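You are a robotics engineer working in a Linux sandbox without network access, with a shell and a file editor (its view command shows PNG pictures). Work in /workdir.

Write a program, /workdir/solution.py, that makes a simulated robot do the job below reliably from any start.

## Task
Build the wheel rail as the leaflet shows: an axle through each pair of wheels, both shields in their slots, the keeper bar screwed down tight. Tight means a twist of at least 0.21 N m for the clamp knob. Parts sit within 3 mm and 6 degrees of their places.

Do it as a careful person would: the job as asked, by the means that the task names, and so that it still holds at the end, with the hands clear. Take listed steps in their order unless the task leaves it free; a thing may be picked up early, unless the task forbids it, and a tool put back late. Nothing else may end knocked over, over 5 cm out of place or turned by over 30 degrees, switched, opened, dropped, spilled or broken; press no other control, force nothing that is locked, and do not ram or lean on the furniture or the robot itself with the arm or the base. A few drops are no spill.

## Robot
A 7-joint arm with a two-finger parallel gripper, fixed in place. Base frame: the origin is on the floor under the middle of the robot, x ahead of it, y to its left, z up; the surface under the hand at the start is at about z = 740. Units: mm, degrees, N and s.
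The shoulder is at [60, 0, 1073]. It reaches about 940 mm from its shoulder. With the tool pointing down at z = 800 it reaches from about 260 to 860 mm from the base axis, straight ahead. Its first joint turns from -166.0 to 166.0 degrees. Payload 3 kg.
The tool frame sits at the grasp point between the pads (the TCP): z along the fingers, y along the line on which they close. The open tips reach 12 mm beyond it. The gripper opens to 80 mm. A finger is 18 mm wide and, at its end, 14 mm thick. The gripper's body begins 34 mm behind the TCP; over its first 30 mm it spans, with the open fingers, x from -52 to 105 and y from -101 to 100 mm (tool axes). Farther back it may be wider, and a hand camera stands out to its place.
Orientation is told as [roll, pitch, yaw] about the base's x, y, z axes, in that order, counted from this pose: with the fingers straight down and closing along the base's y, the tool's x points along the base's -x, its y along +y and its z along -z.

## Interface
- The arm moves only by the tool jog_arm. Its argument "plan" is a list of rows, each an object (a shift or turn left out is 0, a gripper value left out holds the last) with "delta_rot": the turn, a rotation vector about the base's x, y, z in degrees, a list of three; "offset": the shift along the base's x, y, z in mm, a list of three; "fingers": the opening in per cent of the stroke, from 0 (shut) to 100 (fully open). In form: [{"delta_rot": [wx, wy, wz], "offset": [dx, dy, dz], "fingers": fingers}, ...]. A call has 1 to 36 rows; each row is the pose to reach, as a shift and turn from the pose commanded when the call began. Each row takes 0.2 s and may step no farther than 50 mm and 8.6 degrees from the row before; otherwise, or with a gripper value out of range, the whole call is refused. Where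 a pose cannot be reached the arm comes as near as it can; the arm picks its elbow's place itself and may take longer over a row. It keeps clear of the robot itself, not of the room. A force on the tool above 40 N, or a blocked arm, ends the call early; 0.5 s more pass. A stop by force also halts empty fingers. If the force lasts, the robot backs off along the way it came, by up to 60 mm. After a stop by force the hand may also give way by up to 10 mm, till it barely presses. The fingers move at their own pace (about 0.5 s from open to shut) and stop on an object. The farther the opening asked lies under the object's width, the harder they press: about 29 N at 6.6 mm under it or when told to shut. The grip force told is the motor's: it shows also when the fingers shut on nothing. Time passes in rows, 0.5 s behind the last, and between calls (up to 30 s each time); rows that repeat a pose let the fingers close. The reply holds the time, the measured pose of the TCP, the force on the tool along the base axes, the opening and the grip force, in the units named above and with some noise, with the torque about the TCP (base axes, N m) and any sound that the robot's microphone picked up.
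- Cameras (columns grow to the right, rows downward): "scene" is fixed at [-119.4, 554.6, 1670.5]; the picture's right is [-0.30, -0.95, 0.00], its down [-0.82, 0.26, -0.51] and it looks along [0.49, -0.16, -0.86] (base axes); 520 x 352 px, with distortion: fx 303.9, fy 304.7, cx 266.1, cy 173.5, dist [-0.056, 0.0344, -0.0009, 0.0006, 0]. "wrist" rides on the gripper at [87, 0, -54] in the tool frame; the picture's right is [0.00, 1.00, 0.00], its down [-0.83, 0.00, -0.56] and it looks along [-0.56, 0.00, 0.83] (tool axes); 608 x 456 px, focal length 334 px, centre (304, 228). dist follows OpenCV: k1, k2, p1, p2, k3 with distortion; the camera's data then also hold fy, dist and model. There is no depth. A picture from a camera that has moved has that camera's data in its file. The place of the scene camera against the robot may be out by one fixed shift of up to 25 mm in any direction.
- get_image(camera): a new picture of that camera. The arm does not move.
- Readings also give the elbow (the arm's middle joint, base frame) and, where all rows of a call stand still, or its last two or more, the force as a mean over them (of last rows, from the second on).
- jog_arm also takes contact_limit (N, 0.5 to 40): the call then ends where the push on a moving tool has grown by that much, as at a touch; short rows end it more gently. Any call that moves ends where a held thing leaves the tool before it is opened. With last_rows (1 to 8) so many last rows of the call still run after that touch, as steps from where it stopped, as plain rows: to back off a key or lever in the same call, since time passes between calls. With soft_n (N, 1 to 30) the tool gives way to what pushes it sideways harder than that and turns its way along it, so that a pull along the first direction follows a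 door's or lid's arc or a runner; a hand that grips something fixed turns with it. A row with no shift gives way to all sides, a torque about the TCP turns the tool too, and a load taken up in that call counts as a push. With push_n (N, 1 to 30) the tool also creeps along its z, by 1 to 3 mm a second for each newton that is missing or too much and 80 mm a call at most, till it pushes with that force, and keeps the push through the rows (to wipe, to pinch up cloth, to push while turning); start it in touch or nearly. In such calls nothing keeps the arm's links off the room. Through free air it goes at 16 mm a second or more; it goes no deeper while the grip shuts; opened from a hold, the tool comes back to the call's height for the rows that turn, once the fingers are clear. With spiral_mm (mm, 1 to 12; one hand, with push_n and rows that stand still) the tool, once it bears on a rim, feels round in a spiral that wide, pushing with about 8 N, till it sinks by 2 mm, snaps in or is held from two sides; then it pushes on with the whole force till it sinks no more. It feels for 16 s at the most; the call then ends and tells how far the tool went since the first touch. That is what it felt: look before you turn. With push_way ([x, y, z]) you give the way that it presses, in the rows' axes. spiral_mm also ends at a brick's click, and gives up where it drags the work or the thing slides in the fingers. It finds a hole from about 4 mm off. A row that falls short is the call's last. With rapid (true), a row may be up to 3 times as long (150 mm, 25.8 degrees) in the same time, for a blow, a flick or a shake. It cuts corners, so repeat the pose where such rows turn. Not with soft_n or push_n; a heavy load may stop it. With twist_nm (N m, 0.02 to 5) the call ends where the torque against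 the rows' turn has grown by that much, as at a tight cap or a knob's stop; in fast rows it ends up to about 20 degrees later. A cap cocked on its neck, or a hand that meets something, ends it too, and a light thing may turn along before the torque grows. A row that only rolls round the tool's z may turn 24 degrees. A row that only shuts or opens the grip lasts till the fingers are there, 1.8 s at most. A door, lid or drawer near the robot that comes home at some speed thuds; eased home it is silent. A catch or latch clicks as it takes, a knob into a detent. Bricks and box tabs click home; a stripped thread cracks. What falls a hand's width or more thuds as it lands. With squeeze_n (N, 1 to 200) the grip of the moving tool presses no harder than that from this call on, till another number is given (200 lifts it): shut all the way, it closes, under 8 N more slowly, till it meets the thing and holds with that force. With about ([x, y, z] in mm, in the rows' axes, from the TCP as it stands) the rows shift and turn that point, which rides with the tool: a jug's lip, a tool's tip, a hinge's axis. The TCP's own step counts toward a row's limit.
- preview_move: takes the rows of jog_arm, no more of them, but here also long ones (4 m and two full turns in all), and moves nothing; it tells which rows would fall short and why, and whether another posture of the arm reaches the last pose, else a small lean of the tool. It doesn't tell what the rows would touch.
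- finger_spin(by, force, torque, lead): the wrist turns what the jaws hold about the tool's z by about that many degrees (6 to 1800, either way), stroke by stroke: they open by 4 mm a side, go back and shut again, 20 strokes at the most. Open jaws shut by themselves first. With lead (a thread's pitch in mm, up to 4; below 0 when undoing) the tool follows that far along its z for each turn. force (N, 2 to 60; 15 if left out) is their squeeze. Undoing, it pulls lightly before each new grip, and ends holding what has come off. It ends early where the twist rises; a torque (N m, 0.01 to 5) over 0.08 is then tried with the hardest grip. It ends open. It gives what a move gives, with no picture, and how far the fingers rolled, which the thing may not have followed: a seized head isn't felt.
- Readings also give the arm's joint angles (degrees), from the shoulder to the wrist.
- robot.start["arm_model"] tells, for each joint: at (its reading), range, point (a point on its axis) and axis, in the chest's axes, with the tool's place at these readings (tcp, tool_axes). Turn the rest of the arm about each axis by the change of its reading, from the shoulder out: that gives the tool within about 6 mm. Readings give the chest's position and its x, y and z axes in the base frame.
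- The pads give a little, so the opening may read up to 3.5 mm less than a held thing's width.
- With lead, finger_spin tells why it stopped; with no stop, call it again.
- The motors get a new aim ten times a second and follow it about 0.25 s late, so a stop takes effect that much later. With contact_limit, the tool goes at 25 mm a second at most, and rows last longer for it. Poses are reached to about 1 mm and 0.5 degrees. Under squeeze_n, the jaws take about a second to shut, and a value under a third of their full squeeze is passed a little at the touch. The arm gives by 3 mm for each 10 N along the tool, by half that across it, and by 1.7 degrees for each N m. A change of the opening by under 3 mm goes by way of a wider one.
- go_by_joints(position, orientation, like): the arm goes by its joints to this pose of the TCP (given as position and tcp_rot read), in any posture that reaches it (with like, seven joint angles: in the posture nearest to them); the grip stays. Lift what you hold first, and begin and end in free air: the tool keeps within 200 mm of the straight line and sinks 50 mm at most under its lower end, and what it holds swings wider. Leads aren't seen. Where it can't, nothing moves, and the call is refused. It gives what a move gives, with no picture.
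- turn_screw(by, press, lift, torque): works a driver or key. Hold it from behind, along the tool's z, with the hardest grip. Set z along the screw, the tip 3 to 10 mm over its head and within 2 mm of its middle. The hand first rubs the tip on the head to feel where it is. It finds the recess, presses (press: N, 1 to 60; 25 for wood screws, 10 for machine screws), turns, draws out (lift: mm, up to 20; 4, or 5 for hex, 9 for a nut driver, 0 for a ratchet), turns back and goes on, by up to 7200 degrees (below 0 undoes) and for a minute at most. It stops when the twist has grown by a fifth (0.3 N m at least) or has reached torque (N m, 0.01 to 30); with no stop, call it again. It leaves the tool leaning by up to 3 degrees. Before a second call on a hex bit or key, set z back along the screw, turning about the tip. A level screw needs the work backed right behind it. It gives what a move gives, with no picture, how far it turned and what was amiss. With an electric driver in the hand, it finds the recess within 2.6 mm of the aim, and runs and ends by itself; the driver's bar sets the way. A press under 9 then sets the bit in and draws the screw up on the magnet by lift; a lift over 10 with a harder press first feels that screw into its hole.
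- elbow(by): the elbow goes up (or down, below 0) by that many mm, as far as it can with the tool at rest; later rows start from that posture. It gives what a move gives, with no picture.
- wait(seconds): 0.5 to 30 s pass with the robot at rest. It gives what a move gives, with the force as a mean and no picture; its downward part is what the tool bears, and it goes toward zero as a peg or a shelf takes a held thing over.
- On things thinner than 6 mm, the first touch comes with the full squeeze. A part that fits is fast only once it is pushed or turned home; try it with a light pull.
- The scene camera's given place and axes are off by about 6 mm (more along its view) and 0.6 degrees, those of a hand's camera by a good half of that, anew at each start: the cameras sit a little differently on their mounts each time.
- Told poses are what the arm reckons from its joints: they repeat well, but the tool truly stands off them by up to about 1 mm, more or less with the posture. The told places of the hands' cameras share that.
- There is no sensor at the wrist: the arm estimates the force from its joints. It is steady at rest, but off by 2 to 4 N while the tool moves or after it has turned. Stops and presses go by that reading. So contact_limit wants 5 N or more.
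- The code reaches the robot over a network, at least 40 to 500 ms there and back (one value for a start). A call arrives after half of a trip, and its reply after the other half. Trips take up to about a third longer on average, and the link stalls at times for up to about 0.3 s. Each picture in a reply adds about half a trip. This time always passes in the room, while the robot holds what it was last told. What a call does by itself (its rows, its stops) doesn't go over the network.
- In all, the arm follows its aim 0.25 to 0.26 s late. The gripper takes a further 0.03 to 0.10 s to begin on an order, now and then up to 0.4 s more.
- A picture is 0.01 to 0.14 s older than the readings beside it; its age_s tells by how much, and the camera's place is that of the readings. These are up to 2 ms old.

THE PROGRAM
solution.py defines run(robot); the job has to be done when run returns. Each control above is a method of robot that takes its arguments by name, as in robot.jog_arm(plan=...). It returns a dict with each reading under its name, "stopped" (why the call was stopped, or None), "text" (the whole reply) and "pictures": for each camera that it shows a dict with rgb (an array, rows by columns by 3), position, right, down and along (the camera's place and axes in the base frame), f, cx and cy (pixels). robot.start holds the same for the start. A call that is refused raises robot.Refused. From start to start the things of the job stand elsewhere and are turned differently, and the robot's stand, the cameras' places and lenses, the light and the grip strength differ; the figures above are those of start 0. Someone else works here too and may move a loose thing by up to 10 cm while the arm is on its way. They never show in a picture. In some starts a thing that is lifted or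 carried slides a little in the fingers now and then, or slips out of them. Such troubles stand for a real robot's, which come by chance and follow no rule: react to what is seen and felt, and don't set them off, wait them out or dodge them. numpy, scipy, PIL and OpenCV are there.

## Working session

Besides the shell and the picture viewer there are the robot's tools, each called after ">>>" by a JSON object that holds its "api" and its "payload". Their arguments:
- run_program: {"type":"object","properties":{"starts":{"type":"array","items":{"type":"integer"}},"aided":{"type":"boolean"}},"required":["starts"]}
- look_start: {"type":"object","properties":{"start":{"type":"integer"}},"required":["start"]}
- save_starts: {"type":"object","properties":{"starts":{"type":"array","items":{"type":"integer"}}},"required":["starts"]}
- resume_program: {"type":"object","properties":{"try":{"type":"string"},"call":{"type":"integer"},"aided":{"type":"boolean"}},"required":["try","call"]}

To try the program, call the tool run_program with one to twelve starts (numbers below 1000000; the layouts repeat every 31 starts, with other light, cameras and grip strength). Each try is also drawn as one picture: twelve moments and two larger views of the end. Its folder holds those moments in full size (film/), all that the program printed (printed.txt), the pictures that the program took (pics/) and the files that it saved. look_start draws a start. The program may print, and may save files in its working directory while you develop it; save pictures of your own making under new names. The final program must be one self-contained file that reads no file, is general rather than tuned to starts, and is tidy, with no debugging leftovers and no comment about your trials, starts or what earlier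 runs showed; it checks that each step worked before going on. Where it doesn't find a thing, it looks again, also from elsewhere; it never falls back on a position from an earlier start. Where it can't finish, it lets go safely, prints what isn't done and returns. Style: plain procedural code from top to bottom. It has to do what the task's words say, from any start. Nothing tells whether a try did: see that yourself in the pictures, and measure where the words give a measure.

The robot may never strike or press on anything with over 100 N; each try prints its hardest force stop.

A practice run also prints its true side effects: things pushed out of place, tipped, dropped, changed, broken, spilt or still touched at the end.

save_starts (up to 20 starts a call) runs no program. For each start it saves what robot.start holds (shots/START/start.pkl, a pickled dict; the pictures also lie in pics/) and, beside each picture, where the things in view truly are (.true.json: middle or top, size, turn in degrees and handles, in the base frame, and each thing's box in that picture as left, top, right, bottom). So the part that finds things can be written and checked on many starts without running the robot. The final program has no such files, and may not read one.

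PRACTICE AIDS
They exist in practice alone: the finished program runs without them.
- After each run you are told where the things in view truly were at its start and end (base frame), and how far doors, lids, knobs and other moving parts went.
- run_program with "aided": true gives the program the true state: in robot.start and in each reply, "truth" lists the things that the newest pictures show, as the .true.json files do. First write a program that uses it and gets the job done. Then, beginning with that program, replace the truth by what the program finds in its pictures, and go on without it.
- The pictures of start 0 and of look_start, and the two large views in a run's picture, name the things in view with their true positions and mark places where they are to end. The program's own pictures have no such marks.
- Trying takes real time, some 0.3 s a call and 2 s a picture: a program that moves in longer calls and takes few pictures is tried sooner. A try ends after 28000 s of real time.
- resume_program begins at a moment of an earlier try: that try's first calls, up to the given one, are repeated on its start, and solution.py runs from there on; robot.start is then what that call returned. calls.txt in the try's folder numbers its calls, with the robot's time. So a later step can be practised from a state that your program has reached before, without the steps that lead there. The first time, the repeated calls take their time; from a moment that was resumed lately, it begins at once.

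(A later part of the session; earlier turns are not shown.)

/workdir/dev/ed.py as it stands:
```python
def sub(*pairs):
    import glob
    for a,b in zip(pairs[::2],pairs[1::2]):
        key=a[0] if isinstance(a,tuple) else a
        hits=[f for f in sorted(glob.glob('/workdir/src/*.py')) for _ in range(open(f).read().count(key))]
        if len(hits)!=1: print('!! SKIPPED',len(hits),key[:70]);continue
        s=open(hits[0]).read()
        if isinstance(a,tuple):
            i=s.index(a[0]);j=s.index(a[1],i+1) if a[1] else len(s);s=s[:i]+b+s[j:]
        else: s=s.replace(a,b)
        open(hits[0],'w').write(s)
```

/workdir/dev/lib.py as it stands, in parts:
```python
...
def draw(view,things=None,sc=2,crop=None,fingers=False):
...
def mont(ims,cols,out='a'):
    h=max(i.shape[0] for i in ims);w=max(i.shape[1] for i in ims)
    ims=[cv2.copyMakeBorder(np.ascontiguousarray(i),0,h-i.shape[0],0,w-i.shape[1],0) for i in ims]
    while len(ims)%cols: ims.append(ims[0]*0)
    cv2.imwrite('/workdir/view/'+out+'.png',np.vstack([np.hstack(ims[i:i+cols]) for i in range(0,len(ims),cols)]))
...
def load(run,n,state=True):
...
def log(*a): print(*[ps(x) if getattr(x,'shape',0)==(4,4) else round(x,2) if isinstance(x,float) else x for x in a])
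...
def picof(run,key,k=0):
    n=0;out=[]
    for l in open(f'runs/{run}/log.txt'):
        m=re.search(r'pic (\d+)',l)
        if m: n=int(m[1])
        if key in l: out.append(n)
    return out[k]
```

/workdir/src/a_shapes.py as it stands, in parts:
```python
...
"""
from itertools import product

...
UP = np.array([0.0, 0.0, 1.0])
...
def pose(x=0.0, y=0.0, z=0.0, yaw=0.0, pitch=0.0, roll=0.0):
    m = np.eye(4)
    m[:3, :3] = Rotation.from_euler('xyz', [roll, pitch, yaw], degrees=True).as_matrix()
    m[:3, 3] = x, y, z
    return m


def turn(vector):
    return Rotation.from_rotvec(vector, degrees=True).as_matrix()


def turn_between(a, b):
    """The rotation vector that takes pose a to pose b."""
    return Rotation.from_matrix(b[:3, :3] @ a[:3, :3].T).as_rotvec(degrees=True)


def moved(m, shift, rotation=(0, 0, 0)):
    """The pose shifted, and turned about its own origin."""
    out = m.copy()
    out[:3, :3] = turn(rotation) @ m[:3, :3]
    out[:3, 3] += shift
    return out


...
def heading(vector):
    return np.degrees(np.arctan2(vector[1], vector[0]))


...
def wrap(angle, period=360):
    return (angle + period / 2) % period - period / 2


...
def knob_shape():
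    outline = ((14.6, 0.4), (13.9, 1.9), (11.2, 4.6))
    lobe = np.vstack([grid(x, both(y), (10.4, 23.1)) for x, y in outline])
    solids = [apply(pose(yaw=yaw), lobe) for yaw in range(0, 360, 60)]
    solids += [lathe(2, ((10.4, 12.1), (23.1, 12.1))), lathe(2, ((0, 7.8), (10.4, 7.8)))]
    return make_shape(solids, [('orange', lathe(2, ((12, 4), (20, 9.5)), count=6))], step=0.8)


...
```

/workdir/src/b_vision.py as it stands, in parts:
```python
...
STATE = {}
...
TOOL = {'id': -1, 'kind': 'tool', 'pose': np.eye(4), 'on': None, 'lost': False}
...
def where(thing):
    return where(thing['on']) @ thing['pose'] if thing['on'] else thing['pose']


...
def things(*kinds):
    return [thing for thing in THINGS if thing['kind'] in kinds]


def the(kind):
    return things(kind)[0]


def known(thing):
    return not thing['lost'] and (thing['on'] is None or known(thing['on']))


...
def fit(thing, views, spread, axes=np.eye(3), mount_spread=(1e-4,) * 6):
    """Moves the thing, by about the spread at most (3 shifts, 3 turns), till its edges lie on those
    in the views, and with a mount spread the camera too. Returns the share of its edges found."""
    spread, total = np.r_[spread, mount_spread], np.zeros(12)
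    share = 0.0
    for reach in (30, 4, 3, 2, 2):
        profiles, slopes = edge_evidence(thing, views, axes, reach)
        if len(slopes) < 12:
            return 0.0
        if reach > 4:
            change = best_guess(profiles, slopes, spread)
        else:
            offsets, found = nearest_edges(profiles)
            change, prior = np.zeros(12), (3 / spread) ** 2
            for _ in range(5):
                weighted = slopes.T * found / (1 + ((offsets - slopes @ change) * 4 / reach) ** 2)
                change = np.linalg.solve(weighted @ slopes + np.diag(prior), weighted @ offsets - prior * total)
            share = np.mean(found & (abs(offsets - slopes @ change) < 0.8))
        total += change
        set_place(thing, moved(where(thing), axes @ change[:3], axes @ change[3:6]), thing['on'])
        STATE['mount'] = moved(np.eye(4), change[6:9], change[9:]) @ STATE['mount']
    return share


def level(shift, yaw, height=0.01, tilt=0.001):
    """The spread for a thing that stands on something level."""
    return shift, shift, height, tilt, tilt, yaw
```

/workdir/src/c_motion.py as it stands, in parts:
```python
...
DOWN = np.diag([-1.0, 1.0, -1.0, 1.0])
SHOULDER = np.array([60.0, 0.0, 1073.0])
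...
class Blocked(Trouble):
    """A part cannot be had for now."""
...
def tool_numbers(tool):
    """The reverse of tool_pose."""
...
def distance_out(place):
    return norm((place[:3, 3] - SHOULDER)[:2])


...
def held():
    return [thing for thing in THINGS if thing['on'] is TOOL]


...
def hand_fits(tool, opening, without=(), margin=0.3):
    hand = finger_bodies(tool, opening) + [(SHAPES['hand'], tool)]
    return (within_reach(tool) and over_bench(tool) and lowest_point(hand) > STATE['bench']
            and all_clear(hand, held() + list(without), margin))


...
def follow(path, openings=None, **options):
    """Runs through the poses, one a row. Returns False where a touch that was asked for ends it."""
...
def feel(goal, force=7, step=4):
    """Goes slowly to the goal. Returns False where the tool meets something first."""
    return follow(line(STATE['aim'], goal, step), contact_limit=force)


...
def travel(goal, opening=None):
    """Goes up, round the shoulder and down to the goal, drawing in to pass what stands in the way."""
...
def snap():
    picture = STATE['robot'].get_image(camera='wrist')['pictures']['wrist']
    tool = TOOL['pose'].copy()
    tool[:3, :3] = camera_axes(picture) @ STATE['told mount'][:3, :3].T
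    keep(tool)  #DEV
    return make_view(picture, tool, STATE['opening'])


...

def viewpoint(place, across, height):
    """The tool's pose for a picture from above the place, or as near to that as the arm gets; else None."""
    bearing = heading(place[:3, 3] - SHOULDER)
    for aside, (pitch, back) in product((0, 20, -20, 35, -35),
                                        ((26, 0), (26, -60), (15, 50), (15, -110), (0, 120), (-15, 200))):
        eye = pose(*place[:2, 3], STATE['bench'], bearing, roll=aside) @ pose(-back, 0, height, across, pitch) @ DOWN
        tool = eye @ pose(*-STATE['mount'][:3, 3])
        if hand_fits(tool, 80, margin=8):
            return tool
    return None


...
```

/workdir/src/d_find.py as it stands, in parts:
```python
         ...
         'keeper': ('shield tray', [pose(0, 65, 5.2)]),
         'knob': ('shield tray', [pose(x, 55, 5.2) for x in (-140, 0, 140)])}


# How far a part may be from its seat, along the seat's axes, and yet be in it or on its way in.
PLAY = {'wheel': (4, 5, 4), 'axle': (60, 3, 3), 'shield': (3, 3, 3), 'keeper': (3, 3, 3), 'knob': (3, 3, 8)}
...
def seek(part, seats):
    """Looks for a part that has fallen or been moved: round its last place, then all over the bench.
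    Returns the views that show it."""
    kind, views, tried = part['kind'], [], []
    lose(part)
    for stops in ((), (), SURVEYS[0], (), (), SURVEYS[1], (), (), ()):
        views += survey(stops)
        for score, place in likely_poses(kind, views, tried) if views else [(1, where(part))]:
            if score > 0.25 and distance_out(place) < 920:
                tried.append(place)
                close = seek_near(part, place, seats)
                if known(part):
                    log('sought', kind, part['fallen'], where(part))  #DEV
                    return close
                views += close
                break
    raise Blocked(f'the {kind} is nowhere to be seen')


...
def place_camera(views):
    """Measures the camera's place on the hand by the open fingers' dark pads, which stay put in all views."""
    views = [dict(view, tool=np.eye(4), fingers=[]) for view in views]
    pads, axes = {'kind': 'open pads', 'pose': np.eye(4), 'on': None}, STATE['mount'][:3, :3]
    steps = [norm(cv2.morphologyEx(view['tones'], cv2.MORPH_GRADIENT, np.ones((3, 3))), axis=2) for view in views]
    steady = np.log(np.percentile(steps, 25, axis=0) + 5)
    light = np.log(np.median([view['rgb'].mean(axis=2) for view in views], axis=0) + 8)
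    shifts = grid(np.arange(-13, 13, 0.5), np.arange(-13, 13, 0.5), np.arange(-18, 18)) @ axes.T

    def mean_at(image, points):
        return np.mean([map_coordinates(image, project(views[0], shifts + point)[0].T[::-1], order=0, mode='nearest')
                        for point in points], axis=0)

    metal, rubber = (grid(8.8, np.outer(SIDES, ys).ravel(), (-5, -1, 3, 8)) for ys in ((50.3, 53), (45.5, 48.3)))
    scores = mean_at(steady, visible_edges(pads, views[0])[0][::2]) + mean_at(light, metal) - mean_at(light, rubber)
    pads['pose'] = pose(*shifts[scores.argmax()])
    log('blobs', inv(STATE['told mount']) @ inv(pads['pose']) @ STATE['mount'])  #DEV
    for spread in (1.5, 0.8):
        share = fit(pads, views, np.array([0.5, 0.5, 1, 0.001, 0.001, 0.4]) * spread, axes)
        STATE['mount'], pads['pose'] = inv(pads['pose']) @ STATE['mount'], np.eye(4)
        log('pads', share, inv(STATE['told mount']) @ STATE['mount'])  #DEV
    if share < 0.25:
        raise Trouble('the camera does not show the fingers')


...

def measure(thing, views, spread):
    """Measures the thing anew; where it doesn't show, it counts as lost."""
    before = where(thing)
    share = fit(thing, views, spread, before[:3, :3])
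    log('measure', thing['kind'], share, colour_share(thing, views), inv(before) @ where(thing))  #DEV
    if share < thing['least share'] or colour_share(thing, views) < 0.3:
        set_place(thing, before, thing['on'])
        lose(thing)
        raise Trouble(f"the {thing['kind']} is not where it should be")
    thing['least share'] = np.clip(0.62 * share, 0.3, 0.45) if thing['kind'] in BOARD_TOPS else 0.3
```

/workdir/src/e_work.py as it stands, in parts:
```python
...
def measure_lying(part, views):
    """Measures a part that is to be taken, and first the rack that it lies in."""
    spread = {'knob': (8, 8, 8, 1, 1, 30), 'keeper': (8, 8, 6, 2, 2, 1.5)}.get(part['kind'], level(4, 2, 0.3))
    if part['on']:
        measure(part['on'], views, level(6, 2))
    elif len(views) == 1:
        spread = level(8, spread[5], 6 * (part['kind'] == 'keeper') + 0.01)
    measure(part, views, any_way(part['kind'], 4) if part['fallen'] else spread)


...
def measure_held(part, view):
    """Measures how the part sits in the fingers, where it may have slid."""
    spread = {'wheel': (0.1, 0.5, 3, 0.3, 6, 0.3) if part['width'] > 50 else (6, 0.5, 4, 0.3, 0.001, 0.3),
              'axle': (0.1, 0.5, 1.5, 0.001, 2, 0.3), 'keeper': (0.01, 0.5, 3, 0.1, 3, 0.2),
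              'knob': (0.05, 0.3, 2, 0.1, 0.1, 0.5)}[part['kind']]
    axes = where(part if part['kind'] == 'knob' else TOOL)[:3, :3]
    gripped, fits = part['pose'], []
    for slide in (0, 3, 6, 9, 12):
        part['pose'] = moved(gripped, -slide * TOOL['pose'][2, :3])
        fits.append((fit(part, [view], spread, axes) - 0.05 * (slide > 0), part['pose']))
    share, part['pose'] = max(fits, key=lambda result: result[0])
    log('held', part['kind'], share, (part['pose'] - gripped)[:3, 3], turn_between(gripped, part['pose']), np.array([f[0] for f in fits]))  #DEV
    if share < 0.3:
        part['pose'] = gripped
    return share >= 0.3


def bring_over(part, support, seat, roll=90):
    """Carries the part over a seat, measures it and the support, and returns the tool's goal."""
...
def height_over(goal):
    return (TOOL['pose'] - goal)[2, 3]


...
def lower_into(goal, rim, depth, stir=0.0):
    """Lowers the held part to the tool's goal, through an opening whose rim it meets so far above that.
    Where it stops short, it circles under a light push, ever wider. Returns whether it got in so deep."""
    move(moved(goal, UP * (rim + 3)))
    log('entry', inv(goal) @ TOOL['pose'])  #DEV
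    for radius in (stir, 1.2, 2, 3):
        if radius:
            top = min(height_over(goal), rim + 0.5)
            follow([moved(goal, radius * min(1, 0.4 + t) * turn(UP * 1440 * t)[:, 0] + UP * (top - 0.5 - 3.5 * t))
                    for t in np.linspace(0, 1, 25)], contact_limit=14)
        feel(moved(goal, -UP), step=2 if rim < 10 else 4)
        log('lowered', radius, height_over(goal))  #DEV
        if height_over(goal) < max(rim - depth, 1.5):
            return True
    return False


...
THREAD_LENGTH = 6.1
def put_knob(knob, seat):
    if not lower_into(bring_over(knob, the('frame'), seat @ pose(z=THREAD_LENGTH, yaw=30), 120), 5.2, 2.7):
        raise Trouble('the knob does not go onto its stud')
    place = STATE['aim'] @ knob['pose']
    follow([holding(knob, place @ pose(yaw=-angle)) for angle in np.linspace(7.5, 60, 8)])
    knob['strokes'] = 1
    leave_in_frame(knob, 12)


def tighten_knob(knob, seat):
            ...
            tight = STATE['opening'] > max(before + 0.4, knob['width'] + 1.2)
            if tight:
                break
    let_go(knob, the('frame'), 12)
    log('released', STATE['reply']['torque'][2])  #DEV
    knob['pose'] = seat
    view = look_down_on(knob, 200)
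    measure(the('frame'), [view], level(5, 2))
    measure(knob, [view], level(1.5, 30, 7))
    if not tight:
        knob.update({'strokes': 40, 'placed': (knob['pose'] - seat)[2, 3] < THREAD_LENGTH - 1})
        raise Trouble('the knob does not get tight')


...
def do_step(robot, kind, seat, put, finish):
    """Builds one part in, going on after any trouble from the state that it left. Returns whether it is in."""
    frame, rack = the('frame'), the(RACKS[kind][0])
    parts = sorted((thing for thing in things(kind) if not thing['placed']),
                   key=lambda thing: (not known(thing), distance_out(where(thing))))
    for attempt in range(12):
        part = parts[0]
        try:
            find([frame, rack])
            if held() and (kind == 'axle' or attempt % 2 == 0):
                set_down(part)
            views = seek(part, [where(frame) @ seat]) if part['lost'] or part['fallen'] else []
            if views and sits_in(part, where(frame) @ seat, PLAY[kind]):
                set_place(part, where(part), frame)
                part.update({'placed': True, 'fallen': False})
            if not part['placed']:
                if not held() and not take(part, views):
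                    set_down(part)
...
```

View /workdir/view/a.png

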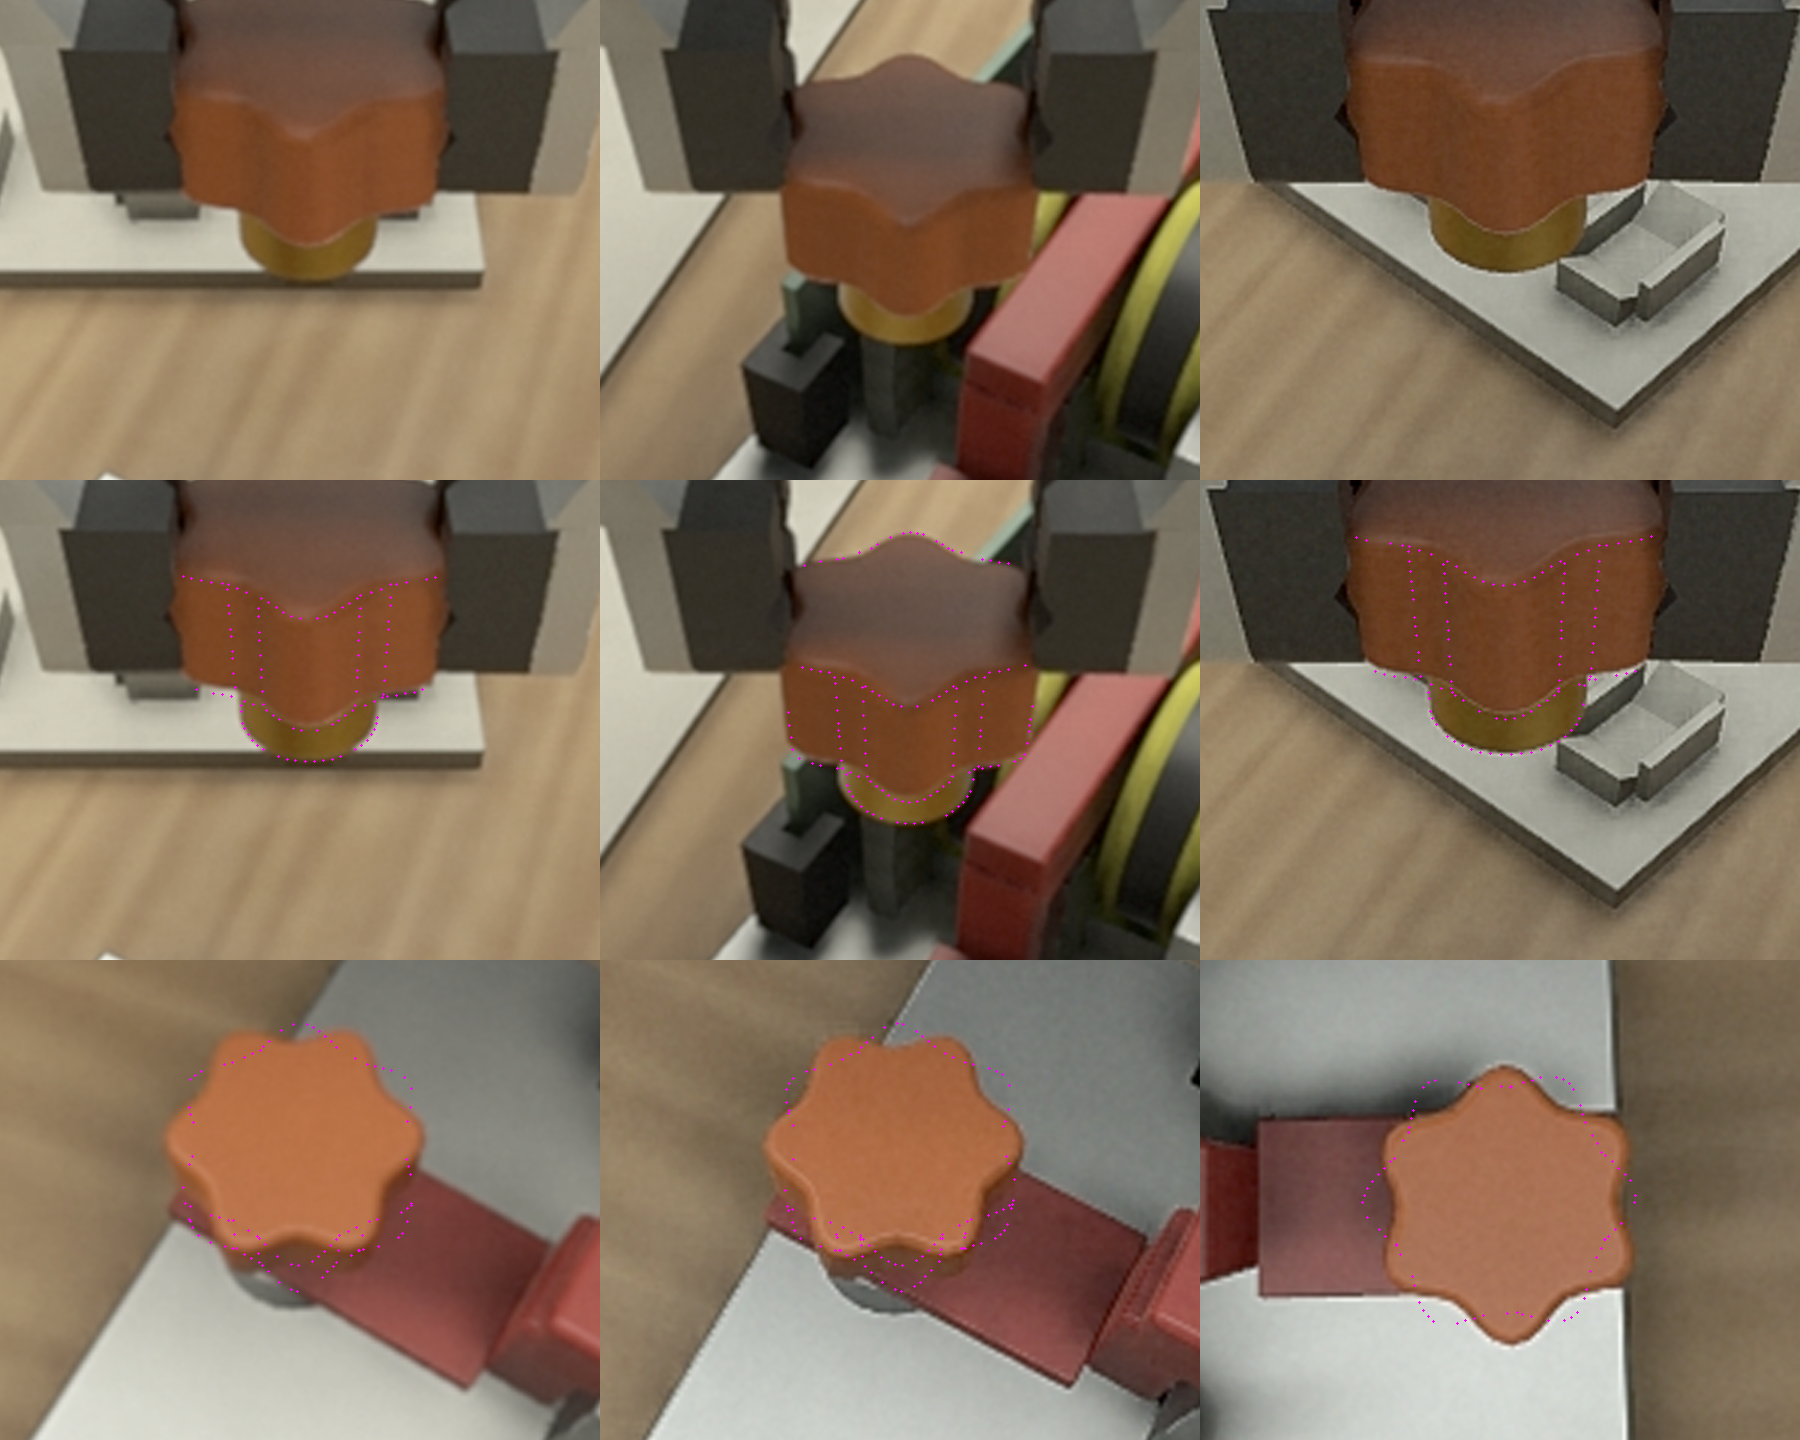

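```bash
cd /workdir; n=$(grep -n "pic 58" runs/026_start49/log.txt | cut -d: -f1); tail -n +$n runs/026_start49/log.txt | grep -v "fallen shield" | head -48 | cut -c1-150; python - <<'E'
exec(open('dev/lib.py').read())
ims=[]
for n in (59,60,61,63,65,67):
    v=load('026_start49',n); ims.append(draw(v,[],sc=1))
mont(ims,3)
E
```

```text
413   pic 58
413 measure frame 0.89 1.00 [-0.11 -0.06 0.00 -0.00 -0.00 0.08]
415     . 3  [496.8 578.7 837.4] [0.03 -0.21 0.11] [-0.04 -0.05 0.09] [0.3, 0.9, 0.7] -0.13 3.30 26.00 [40, 48, 16, 81, -15, 51, -88] 
418     . 14 {'contact_limit': 7} [496.3 579.3 812.3] [-0.47 0.39 1.01] [-0.42 -0.30 0.09] [-0.9, 0.2, 2.9] 0.19 3.30 26.20 [41, 51, 15, 81, -16, 49, 
418 TROUBLE the shield does not meet the posts [496.3 579.3 812.3 179.8 -0.50 -30.6] 3.30
418   pic 59
420     . 6  [493.7 574.6 881.8] [-0.52 -0.01 -0.20] [-0.11 0.22 0.09] [-0.3, 0.2, -1.0] 0.08 3.30 25.70 [39, 44, 17, 83, -15, 55, -88] 
420   pic 60
420 measure frame 0.87 1.00 [-0.05 -0.09 -0.00 -0.00 -0.00 0.04]
422     . 3  [496.4 578.9 837.4] [-0.25 0.02 0.11] [-0.03 0.17 0.06] [0.2, -0.4, -1.3] -0.09 3.30 25.50 [39, 49, 17, 81, -16, 51, -88] 
425     . 14 {'contact_limit': 7} [496.8 579.5 812.3] [0.15 0.62 1.01] [-0.28 -0.26 -0.04] [-1.0, 0.6, 2.4] 0.15 3.30 25.80 [40, 51, 16, 80, -17, 50, 
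425 TROUBLE the shield does not meet the posts [496.8 579.5 812.3 179.9 -0.40 -30.7] 3.30
425   pic 61
428     . 12  [306.6 343.8 881.8] [0.12 -0.06 -0.20] [-0.07 -0.08 -0.09] [-0.3, 0.4, -0.3] -0.09 3.30 26.00 [31, 0, 23, 152, 0, 27, -84] 
428   pic 62
428 measure shield tray 0.98 1.00 [-0.86 0.32 -0.00 0.00 -0.00 0.03]
430     . 4  [302.1 340.8 818.3] [-0.69 -0.07 0.12] [0.01 -0.14 -0.12] [0.0, 0.4, 0.5] 0.17 3.30 26.30 [32, 11, 19, 152, -13, 17, -75] 
432     . 14 {'contact_limit': 7} [303.1 341.2 803.2] [0.31 0.33 11.0] [0.34 0.24 -0.32] [-0.2, -0.9, 0.8] -0.21 3.30 26.10 [33, 14, 17, 151, -15, 15,
432 rim -0.98
433     . 2  [303.2 341.0 806.5] [0.41 0.13 0.30] [-0.41 -0.17 0.18] [-0.2, -0.6, -1.2] 0.00 3.30 25.90 [33, 13, 17, 151, -16, 16, -72] 
434     . 2  [305.8 344.6 805.9] [-0.25 -0.06 -0.30] [-0.48 -0.25 0.18] [0.7, -0.9, -0.9] 0.00 3.30 26.30 [34, 14, 17, 150, -16, 16, -72] 
434 entry [-0.15 0.21 -17.7 -0.20 0.50 -0.18]
440     . 25 {'contact_limit': 14} [307.4 343.6 799.2] [-0.45 -1.06 -0.50] [-0.00 0.00 -0.02] [0.3, -1.0, -1.3] -0.18 3.30 26.20 [33, 15, 16, 150, -17
441     . 4 {'contact_limit': 7} [306.0 344.5 787.2] [-0.05 -0.16 0.02] [0.14 0.01 0.08] [-0.8, -0.3, 0.8] -0.02 3.30 26.30 [35, 17, 15, 149, -19, 13,
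441 lowered 1.80 -0.98
443     . 3  [305.9 344.7 787.2] [-0.15 0.04 0.00] [-0.28 -0.02 0.08] [-0.2, 0.0, 0.5] -0.02 13.40 0.00 [35, 17, 14, 149, -19, 14, -70] 
447     . 18  [339.6 385.0 915.1] [-0.43 -0.14 -0.38] [-0.21 0.06 -0.08] [-0.7, 1.1, -0.4] 0.01 79.60 0.10 [34, 15, 20, 120, -3, 70, 7] 
447   pic 63
447 measure shield tray 0.90 1.00 [0.64 -0.25 0.00 0.00 -0.00 -0.04]
447 measure shield 0.73 0.98 [0.00 -0.16 -0.00 -0.00 -0.00 0.24]
451     . 15  [306.3 343.8 882.1] [-0.17 0.05 0.10] [0.13 0.15 0.08] [-1.3, 0.9, 0.2] 0.00 17.60 0.10 [27, 0, 26, 152, 0, 28, -85] 
451   pic 64
451 measure shield tray 0.81 1.00 [-0.10 0.11 0.00 0.00 -0.00 -0.02]
451 measure shield 0.86 0.98 [-0.00 -0.01 -0.01 0.00 0.00 0.00]
453     . 4  [305.8 343.8 809.7] [-0.65 -0.09 0.00] [0.13 0.15 0.10] [-1.2, 0.7, -0.5] 0.00 17.60 0.00 [30, 13, 20, 150, -16, 16, -73] 
455     . 6 {'contact_limit': 9} [306.8 344.4 788.1] [0.35 0.51 0.40] [0.13 0.15 0.10] [0.5, -0.3, 0.7] -0.09 17.60 0.10 [33, 18, 16, 149, -21, 13, -6
456     . 2 {'squeeze_n': 200} [306.7 344.2 788.1] [0.25 0.31 0.40] [0.05 0.22 -0.00] [-0.2, -1.1, 0.9] -0.16 3.30 25.80 [32, 18, 17, 149, -21, 14, -6
456 gripped shield 3.30 [0.07 0.61 0.40] [423.1 54.4 787.7 85.1 0.00 -0.00] True
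457     . 4  [306.7 343.6 807.3] [0.17 -0.38 -0.52] [0.11 0.09 0.10] [0.4, 0.4, -1.4] -0.26 3.30 25.80 [30, 14, 20, 150, -17, 16, -72] 
460     . 12  [494.5 574.5 881.8] [0.22 0.02 -0.20] [-0.09 -0.14 0.06] [0.0, -0.2, -0.8] -0.12 3.30 25.50 [36, 44, 21, 83, -18, 55, -86] 
460   pic 65
460 measure frame 0.91 1.00 [-0.12 -0.06 0.00 -0.00 -0.00 -0.03]
462     . 3  [496.7 578.4 837.3] [-0.03 -0.37 0.09] [-0.01 -0.19 0.08] [-0.6, -1.4, 0.5] 0.03 3.30 26.10 [37, 49, 20, 81, -19, 52, -86] 
465     . 14 {'contact_limit': 7} [496.9 579.1 812.3] [0.17 0.33 1.09] [-0.31 -0.71 0.08] [0.7, 1.0, 1.8] 0.06 3.30 25.90 [38, 52, 19, 81, -20, 50, -8
465 TROUBLE the shield does not meet the posts [496.9 579.1 812.3 -179.9 -0.80 -30.6] 3.30
465   pic 66
467     . 6  [494.4 574.7 881.9] [0.22 0.23 -0.10] [-0.09 -0.14 0.08] [0.8, 1.8, -1.4] -0.12 3.30 25.80 [36, 44, 21, 83, -18, 55, -86] 
467   pic 67
```

View /workdir/view/a.png

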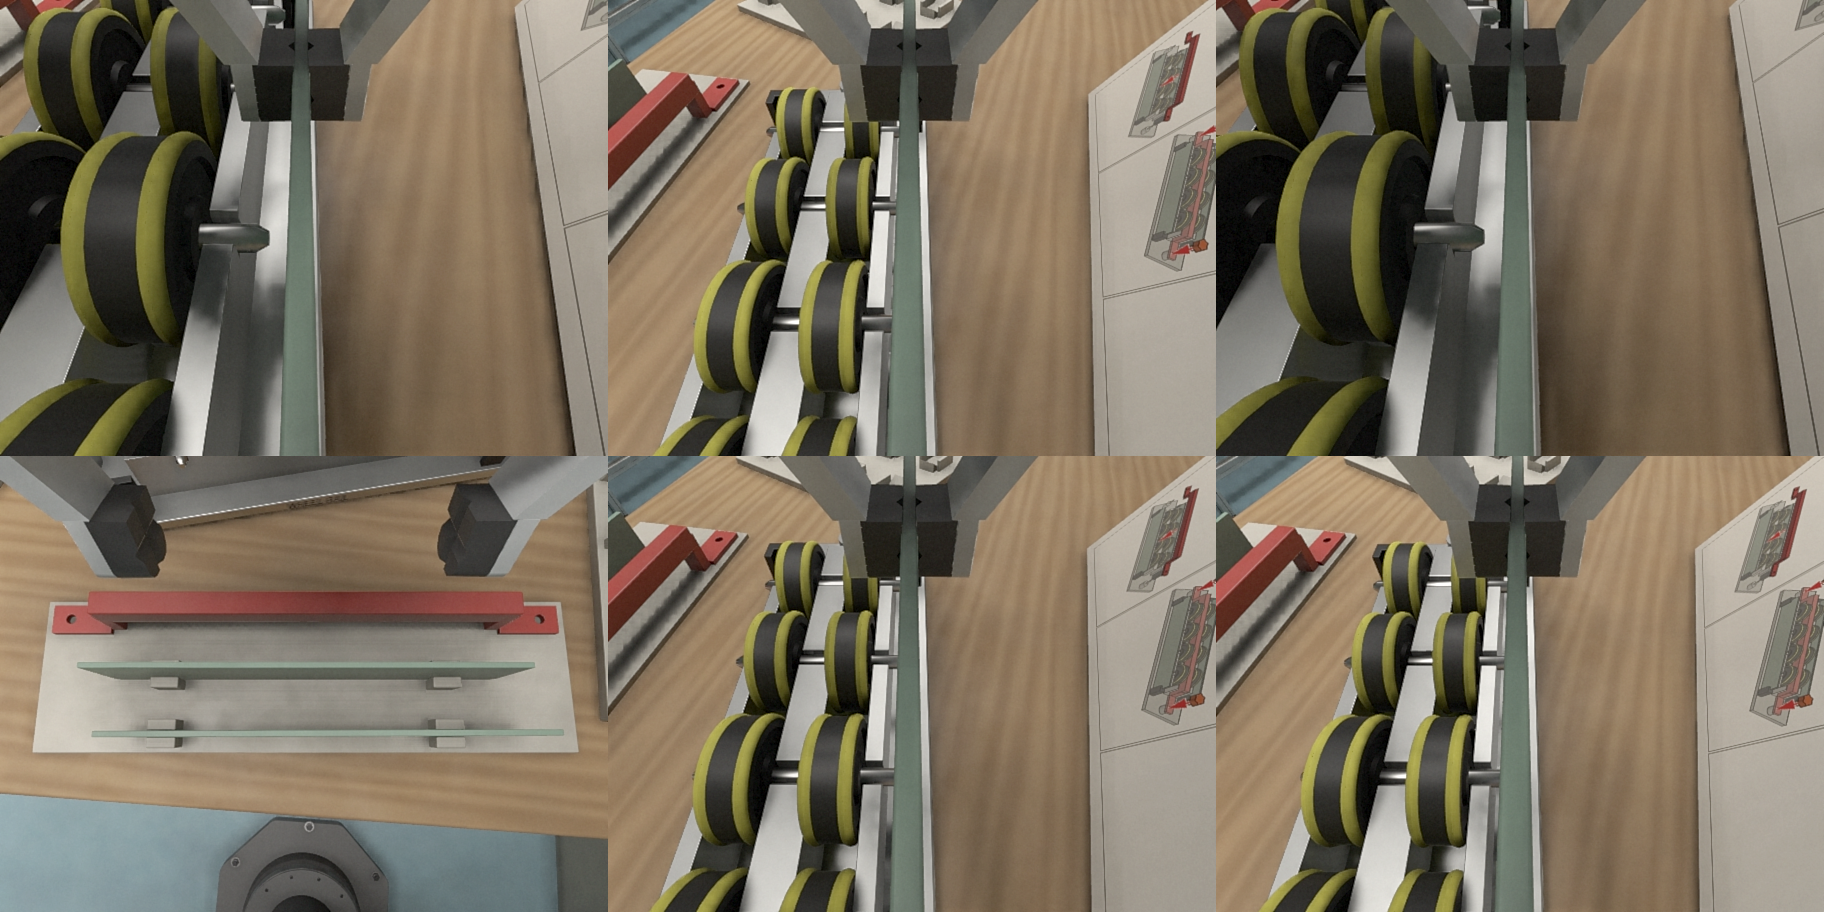

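```bash
cd /workdir; python - <<'E'
exec(open('dev/ed.py').read())
sub("((14.6, 0.4), (13.9, 1.9), (11.2, 4.6))","((14.6, 0.4), (13.9, 1.9), (10.2, 5.6))",
'''def level(shift, yaw''','''def best_fit(thing, starts, views, spread, axes):
    """Fits the thing from each starting pose and keeps the best fit, the first unless another is clearly better."""
    fits = []
    for thing['pose'] in starts:
        fits.append((fit(thing, views, spread, axes) * (0.97 if fits else 1), thing['pose']))
    log('    . fits', np.array([f[0] for f in fits])) if len(fits) > 1 else 0  #DEV
    share, thing['pose'] = max(fits, key=lambda result: result[0])
    return share


def level(shift, yaw''',
("def measure(thing, views, spread):","    log('measure'"),'''def measure(thing, views, spread):
    """Measures the thing anew; where it doesn't show, it counts as lost."""
    before = where(thing)
    starts = [thing['pose'] @ change for change in [pose()] + LOOK_ALIKES.get(thing['kind'], [])]
    share = best_fit(thing, starts, views, spread, before[:3, :3])
''',
'''         'knob': ('shield tray', [pose(x, 55, 5.2) for x in (-140, 0, 140)])}


''','''         'knob': ('shield tray', [pose(x, 55, 5.2) for x in (-140, 0, 140)])}
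# Changes of pose that leave most of a part's outline where it was.
LOOK_ALIKES = {'knob': [pose(yaw=20), pose(yaw=-20)], 'shield': [pose(x) for x in (6, -6, 12, -12, 18, -18, 24, -24)]}
''',
("    gripped, fits = part['pose'], []","    if share < 0.3:\n        part['pose'] = gripped"),'''    gripped = part['pose']
    slid = [moved(gripped, -slide * TOOL['pose'][2, :3]) for slide in (0, 3, 6, 9, 12)]
    share = best_fit(part, slid, [view], spread, axes)
    log('held', part['kind'], share, (part['pose'] - gripped)[:3, 3], turn_between(gripped, part['pose']))  #DEV
''',
("            top = min(height_over(goal), rim + 0.5)","        log('lowered'"),'''            top = min(height_over(goal) + 1.5, rim)
            follow([moved(goal, radius * min(1, 0.4 + 1.3 * t, 6 - 6 * t) * turn(UP * 1800 * t)[:, 0]
                          + UP * (top - 3.8 * t)) for t in np.linspace(0, 1, 31)], contact_limit=14)
        feel(moved(goal, -UP), step=2 if rim < 25 else 3)
''',
"    if not lower_into(bring_over(knob, the('frame'), seat @ pose(z=THREAD_LENGTH, yaw=30), 120), 5.2, 2.7):\n",
"""    goal = bring_over(knob, the('frame'), seat @ pose(z=THREAD_LENGTH, yaw=30), 120)
    if not lower_into(moved(goal, -UP * THREAD_LENGTH), 5.2 + THREAD_LENGTH, 2.7):
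""",
"            if score > 0.25 and distance_out(place) < 920:","            if score > 0.25 and 200 < distance_out(place) < 920:",
"    parts = sorted((thing for thing in things(kind) if not thing['placed']),\n                   key=lambda thing: (not known(thing), distance_out(where(thing))))",
"    parts = 2 * sorted((thing for thing in things(kind) if not thing['placed']),\n                       key=lambda thing: (not known(thing), distance_out(where(thing))))",
"            if held() and (kind == 'axle' or attempt % 2 == 0):","            if held() and (kind in ('axle', 'shield') or attempt % 2 == 0):",
("def viewpoint(place, across, height):",None),'''def viewpoints(place, across, height):
    """The tool's poses for a picture of the place that the arm can take, those from straight above first."""
    bearing = heading(place[:3, 3] - SHOULDER)
    for aside, (pitch, back) in product((0, 20, -20, 35, -35), (
            (26, 0), (26, -60), (15, 50), (0, 120), (-15, 200), (26, 80), (35, -110), (0, 220))):
        eye = pose(*place[:2, 3], STATE['bench'], bearing, roll=aside) @ pose(-back, 0, height, across, pitch) @ DOWN
        tool = eye @ pose(*-STATE['mount'][:3, 3])
        if hand_fits(tool, 80, margin=8):
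            yield tool


def look_from(tool):
    if tool is None:
        raise Blocked('a place to look at is out of reach')
    travel(tool, 80)
    return snap()


def look_down_on(thing, height=255):
    """A picture from above, with a long thing's length across it."""
    place = where(thing)
    across = wrap(heading(place[:3, 0]) + 90 - heading(place[:3, 3] - SHOULDER), 180)
    return look_from(next(viewpoints(place, across * (thing['kind'] in ('frame', 'shield', 'keeper')), height), None))


def look_around(place):
    """Pictures of the place from three points that lie well out of line, and else as near to it as may be."""
    def merit(tools):
        eyes = np.array([(tool @ STATE['mount'] - place)[:3, 3] * [1, 1, 0] for tool in tools])
        sides = eyes - np.roll(eyes, 1, axis=0)
        out_of_line = norm(np.cross(sides[0], sides[1])) / norm(sides, axis=1).max()
        return min(out_of_line, 95) - norm(eyes) / 4

    tools = list(viewpoints(place, 0, 270))
    tools = max(combinations(tools, 3), key=merit, default=tools)
    return [look_from(tool) for tool in sorted(tools, key=lambda tool: tool_numbers(tool)[1])]
''',
"from itertools import product","from itertools import combinations, product",
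)
E
python - <<'E' | cut -c1-150
exec(open('/workdir/dev/lib.py').read())
import io,contextlib
for run in sorted(glob.glob('/workdir/runs/02[56]_*')):
    run=os.path.basename(run)
    if '025_start52' in run or '025_start47' in run: continue
    for k in range(2):
        try: n=picof(run,'held knob',k)
        except: continue
        v=load(run,n)
        b=io.StringIO()
        with contextlib.redirect_stdout(b):
            measure_held(held()[0],v)
            n=picof(run,'released',-k)+1
            v=load(run,n); kn=min(things('knob'),key=lambda t:norm((where(t)-v['tool'])[:2,3]))
            measure(the('frame'),[v],level(5,2)); measure(kn,[v],level(1.5,12,7))
        L=b.getvalue().split('\n'); print(run,L[0][10:],L[1][15:38],L[4][13:])
v=load('026_start49',52)
look_from=lambda t:t
for p in ((494,574),(300,200),(100,750),(800,100),(700,600),(400,400)):
    t0=time.time();ts=look_around(pose(*p,750));print(p,round(time.time()-t0,2),[(inv(pose(*p,0,heading(np.r_[p,0]-SHOULDER)))@t@STATE['mount'])[:3,3].round() for t in ts])
v=load('026_start49',63);s=min(things('shield'),key=lambda t:distance_out(where(t)));t0=time.time();measure_lying(s,[v]);print(time.time()-t0)
E
```

```text
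025_start23  [0.69 0.14 0.16 0.28 0.34] [-0.   -0.   -0.52] [ 0 0.95 1.0 [-0.16 -0.32  0.96 -0.   -0.   -9.75]
025_start23  [0.64 0.44 0.12 0.32 0.31] [-0.    0.04 -0.46] [ 0 0.9 1.0 [ 0.09 -0.19  0.37  0.    0.   -8.59]
025_start25  [0.5  0.05 0.21 0.33 0.32] -0.    0.03 -1.95] [ 0. 0.88 1.0 [ -0.17  -0.19   0.18  -0.     0.   -22.65]
025_start25  [0.35 0.18 0.16 0.3  0.29] [-0.    0.03 -1.29] [ 0 0.74 1.0 [  0.24   0.31   1.19  -0.     0.   -22.29]
025_start26  [0.71 0.2  0.2  0.36 0.35] [-0.   -0.05 -0.94] [-0 0.86 1.0 [ -0.13  -0.05   1.87   0.     0.   -12.54]
025_start26  [0.77 0.29 0.21 0.34 0.36] [-0.15  0.   -0.87] [0. 0.83 1.0 [  0.21   0.09   1.99  -0.     0.   -11.02]
025_start29  [0.64 0.28 0.17 0.34 0.36] [-0.   -0.04 -0.29] [ 0 0.92 1.0 [ -0.03  -0.42   0.39  -0.    -0.   -14.11]
025_start29  [0.63 0.18 0.21 0.37 0.32] [-0.   -0.05 -1.07] [-0 0.88 1.0 [  0.05  -0.29   0.33   0.     0.   -12.71]
025_start30  [0.6  0.15 0.19 0.32 0.34] -0.   -0.04 -1.22] [ 0. 0.93 1.0 [ -0.15  -0.14   0.34  -0.    -0.   -17.65]
025_start30  [0.59 0.56 0.17 0.35 0.36] [-0.   -0.01  0.13] [-0 0.8 1.0 [  0.16   0.14   1.29   0.     0.   -17.13]
025_start41  [0.68 0.38 0.22 0.17 0.26] [-0.   -0.06  0.28] [-0 0.82 1.0 [ -0.29   0.08   2.19  -0.    -0.   -28.85]
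025_start41  [0.59 0.17 0.21 0.41 0.41] [-0.   -0.07 -0.72] [0. 0.72 1.0 [ 0.16  0.09  0.9  -0.   -0.   28.21]
026_start33  [0.7  0.14 0.26 0.49 0.51] -0.   -0.03 -1.42] [-0. 0.76 1.0 [-0.34  0.12  0.31  0.    0.    8.04]
026_start33  [0.67 0.17 0.15 0.29 0.34] [-0.   -0.03 -1.91] [ 0 0.91 1.0 [ 0.04 -0.28  0.41 -0.   -0.   25.6 ]
026_start35  [0.6  0.52 0.26 0.27 0.31] -0.    0.04 -0.37] [ 0. 0.88 1.0 [-0.17 -0.46  0.76  0.    0.   34.85]
026_start35  [0.66 0.29 0.34 0.5  0.43] [-0.    0.02 -0.38] [ 0 0.86 1.0 [  0.13  -0.12  -0.35   0.     0.   -21.06]
026_start40  [0.82 0.5  0.11 0.37 0.41] [-0.    0.01 -0.46] [-0 0.88 1.0 [ -0.1   -0.36   0.35   0.    -0.   -15.91]
026_start42  [0.64 0.08 0.02 0.35 0.34] [-0.    0.11 -0.92] [ 0 0.81 1.0 [-0.12 -0.1  -0.34  0.   -0.   30.96]
026_start42  [0.45 0.47 0.13 0.28 0.27] [-0.01  0.04  0.09] [ 0 0.87 1.0 [  0.02  -0.07  -0.43  -0.     0.   -26.93]
026_start43  [0.69 0.17 0.2  0.38 0.3 ] [-0.   -0.01 -0.83] [0. 0.9 1.0 [-0.22 -0.02 -0.58 -0.    0.   25.7 ]
026_start43  [0.77 0.35 0.28 0.33 0.32] [-0.69 -0.03 -1.47] [-0 0.9 1.0 [ 0.07 -0.3   0.19  0.   -0.   26.14]
026_start44  [0.56 0.1  0.1  0.27 0.3 ] [-0.   -0.02 -0.81] [ 0 0.91 1.0 [-0.05 -0.4   0.46  0.   -0.   31.11]
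026_start44  [0.64 0.2  0.21 0.34 0.38] [-0.    0.01 -0.82] [ 0 0.88 1.0 [ -0.    -0.36   0.42   0.    -0.   -27.95]
026_start45  [0.56 0.21 0.12 0.32 0.32] [-0.    0.   -1.28] [-0 0.8 1.0 [ 0.04 -0.59  1.45  0.   -0.   31.3 ]
026_start45  [0.64 0.63 0.18 0.16 0.31] [0.3  0.02 1.71] [-0.   0.85 1.0 [  0.01  -0.03   2.71  -0.     0.   -25.91]
026_start48  [0.48 0.15 0.13 0.29 0.33] [-0.    0.08 -0.69] [ 0 0.91 1.0 [ -0.18  -0.23   0.44  -0.    -0.   -27.98]
026_start48  [0.15 0.16 0.43 0.45 0.51] [-0.    0.04  9.49] [0. 0.67 1.0 [  0.39   0.23  -0.27   0.     0.   -25.91]
026_start53  [0.49 0.14 0.11 0.24 0.28] [-0.    0.06 -1.61] [0. 0.83 1.0 [ -0.75   0.35  -0.31  -0.    -0.   -11.77]
026_start53  [0.6  0.35 0.23 0.42 0.37] -0.    0.02  0.06] [ 0. 0.71 1.0 [ 0.19  0.25 -0.06 -0.   -0.   -9.35]
026_start55  [0.5  0.19 0.15 0.28 0.32] -0.   -0.01 -0.84] [ 0. 0.92 1.0 [ -0.26  -0.07  -0.2    0.    -0.   -23.6 ]
026_start55  [0.64 0.22 0.17 0.37 0.39] [-0.   -0.03 -0.66] [-0 0.85 1.0 [ 0.23  0.14  1.42  0.   -0.   37.85]
026_start83  [0.55 0.14 0.18 0.36 0.45] [-0.   -0.1  -0.51] [-0 0.91 1.0 [-0.03 -0.28  0.39 -0.    0.   28.75]
026_start83  [0.67 0.2  0.18 0.48 0.46] [-0.   -0.06 -0.87] [-0 0.78 1.0 [  0.08   0.07   1.65   0.     0.   -29.36]
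(494, 574) 0.04 [array([-120.,  -92.,  993.]), array([ -50.,   -0., 1009.]), array([-200.,   -0., 1009.])]
(300, 200) 0.23 [array([  60.,    0., 1009.]), array([ -50.,   -0., 1009.]), array([  0.,  92., 993.])]
(100, 750) 0.03 [array([-120.,  -92.,  993.]), array([-220.,   -0., 1009.]), array([-120.,   92.,  993.])]
(800, 100) 0.01 [array([-120.,    0., 1009.]), array([-220.,   92.,  993.]), array([-120.,  155.,  961.])]
(700, 600) 0.02 [array([-200.,  -92.,  993.]), array([-200.,   -0., 1009.]), array([-220.,    0., 1009.])]
(400, 400) 0.26 [array([ -0., -92., 993.]), array([  60.,    0., 1009.]), array([ -50.,    0., 1009.])]
measure shield tray 0.9 1.0 [ 0.64 -0.25  0.    0.   -0.   -0.04]
    . fits [0.73 0.72 0.69 0.78 0.68 0.76 0.65 0.75 0.64]
measure shield 0.78 1.0 [12.58 -0.11 -0.    0.   -0.    0.24]
0.2843642234802246
```

```bash
cd /workdir; python - <<'E'
exec(open('dev/ed.py').read())
sub("            share = np.mean(found & (abs(offsets - slopes @ change) < 0.8))\n",
"""            telling = slopes[:, :3] ** 2
            share = np.average(found & (abs(offsets - slopes @ change) < 0.8),
                               weights=1 + telling @ (1 / (telling.mean(axis=0) + 0.05 * telling.mean())))
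""",
'''    in the views, and with a mount spread the camera too. Returns the share of its edges found."""''',
'''    in the views, and with a mount spread the camera too. Returns the share of its edges found;
    edges that run a rare way count more."""''',
"(0.97 if fits else 1)","(0.92 if fits else 1)",
"    if share < 0.3:\n        part['pose'] = gripped\n    return share >= 0.3","    if share < 0.25:\n        part['pose'] = gripped\n    return share >= 0.25",
"(26, 80), (35, -110), (0, 220))):","(26, 90), (35, -110), (0, 220), (-15, 300))):",
"min(out_of_line, 95) - norm(eyes) / 4","min(out_of_line, 105) - norm(eyes) / 6",
"level(1.5, 30, 7)","level(1.5, 12, 7)",
"'knob': (8, 8, 8, 1, 1, 30)","'knob': (8, 8, 8, 1, 1, 12)",
)
E
cat > dev/t_meas.py <<'E'
exec(open('/workdir/dev/lib.py').read())
import io,contextlib,collections
log=lambda *a:0
R=collections.defaultdict(list)
for run in sorted(glob.glob('/workdir/runs/%s_*'%sys.argv[1])):
    run=os.path.basename(run); n=0
    for l in open(f'runs/{run}/log.txt'):
        m=re.search(r'pic (\d+)',l)
        if m: n=int(m[1])
        m=re.search(r'\d held (\w+) (\S+)',l)
        if m:
            v=load(run,n); p=held()[0]; g=p['pose']; sh=[]
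            ob=best_fit
            def best_fit(*a):
                sh.append(ob(*a)); return sh[-1]
            measure_held(p,v); best_fit=ob
            R[m[1]].append((float(m[2]),sh[0]))
            if norm((p['pose']-g)[:3,3])>2.5: print(run,n,m[1],round(sh[0],2),(p['pose']-g)[:3,3],l[l.index('['):l.index(']')])
            if norm((where(p)-where(the('frame')))[:2,3])<190: R['frame'].append((0,fit(the('frame'),[v],level(5,2),where(the('frame'))[:3,:3])))
for k,r in R.items(): print(k,len(r),np.percentile(r,[0,5,50],axis=0).T.ravel())
E
python dev/t_meas.py 026; python - <<'E' | cut -c1-150
exec(open('/workdir/dev/lib.py').read())
v=load('026_start49',52)
look_from=lambda t:t
for p in ((494,574),(300,200),(100,750),(800,100),(700,600),(400,400)):
    t0=time.time();ts=look_around(pose(*p,750));print(p,round(time.time()-t0,2),[(inv(pose(*p,0,heading(np.r_[p,0]-SHOULDER)))@t@STATE['mount'])[:3,3].round() for t in ts])
v=load('026_start49',63);s=min(things('shield'),key=lambda t:distance_out(where(t)));t0=time.time();measure_lying(s,[v]);print(time.time()-t0)
E
```

```text
026_start43 31 wheel 0.83 [ 1.09 -0.02  2.82] [1.09 -0.02 2.82
026_start44 42 axle 0.66 [-0.01 -0.31  7.05] [0.00 -0.20 -0.33
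026_start45 14 wheel 0.87 [ 0.61 -0.02  4.03] [0.75 -0.02 3.88
026_start45 32 wheel 0.83 [0.52 0.   4.18] [0.52 0.00 4.18
026_start48 88 knob 0.46 [-0.    0.04  9.49] [-0.00 0.02 9.31
wheel 100 [0.73 0.77 0.87 0.71 0.74 0.83]
frame 176 [0.   0.   0.   0.57 0.68 0.83]
axle 49 [0.49 0.58 0.83 0.52 0.61 0.77]
keeper 11 [0.88 0.9  0.96 0.87 0.88 0.95]
knob 21 [0.3  0.37 0.47 0.45 0.46 0.62]
(494, 574) 0.09 [array([-90., -92., 993.]), array([-200.,   -0., 1009.]), array([-90.,  92., 993.])]
(300, 200) 0.21 [array([-50., -92., 993.]), array([  60.,    0., 1009.]), array([-50.,  92., 993.])]
(100, 750) 0.05 [array([-120.,  -92.,  993.]), array([-220.,   -0., 1009.]), array([-120.,   92.,  993.])]
(800, 100) 0.02 [array([-120.,    0., 1009.]), array([-220.,   92.,  993.]), array([-120.,  155.,  961.])]
(700, 600) 0.03 [array([-200.,  -92.,  993.]), array([-300.,   -0., 1009.]), array([-200.,   92.,  993.])]
(400, 400) 0.34 [array([-50., -92., 993.]), array([  60.,    0., 1009.]), array([-50.,  92., 993.])]
measure shield tray 0.89 1.0 [ 0.64 -0.25  0.    0.   -0.   -0.04]
    . fits [0.52 0.49 0.47 0.65 0.46 0.52 0.44 0.51 0.44]
measure shield 0.65 1.0 [12.58 -0.11 -0.    0.   -0.    0.24]
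0.2562217712402344
```

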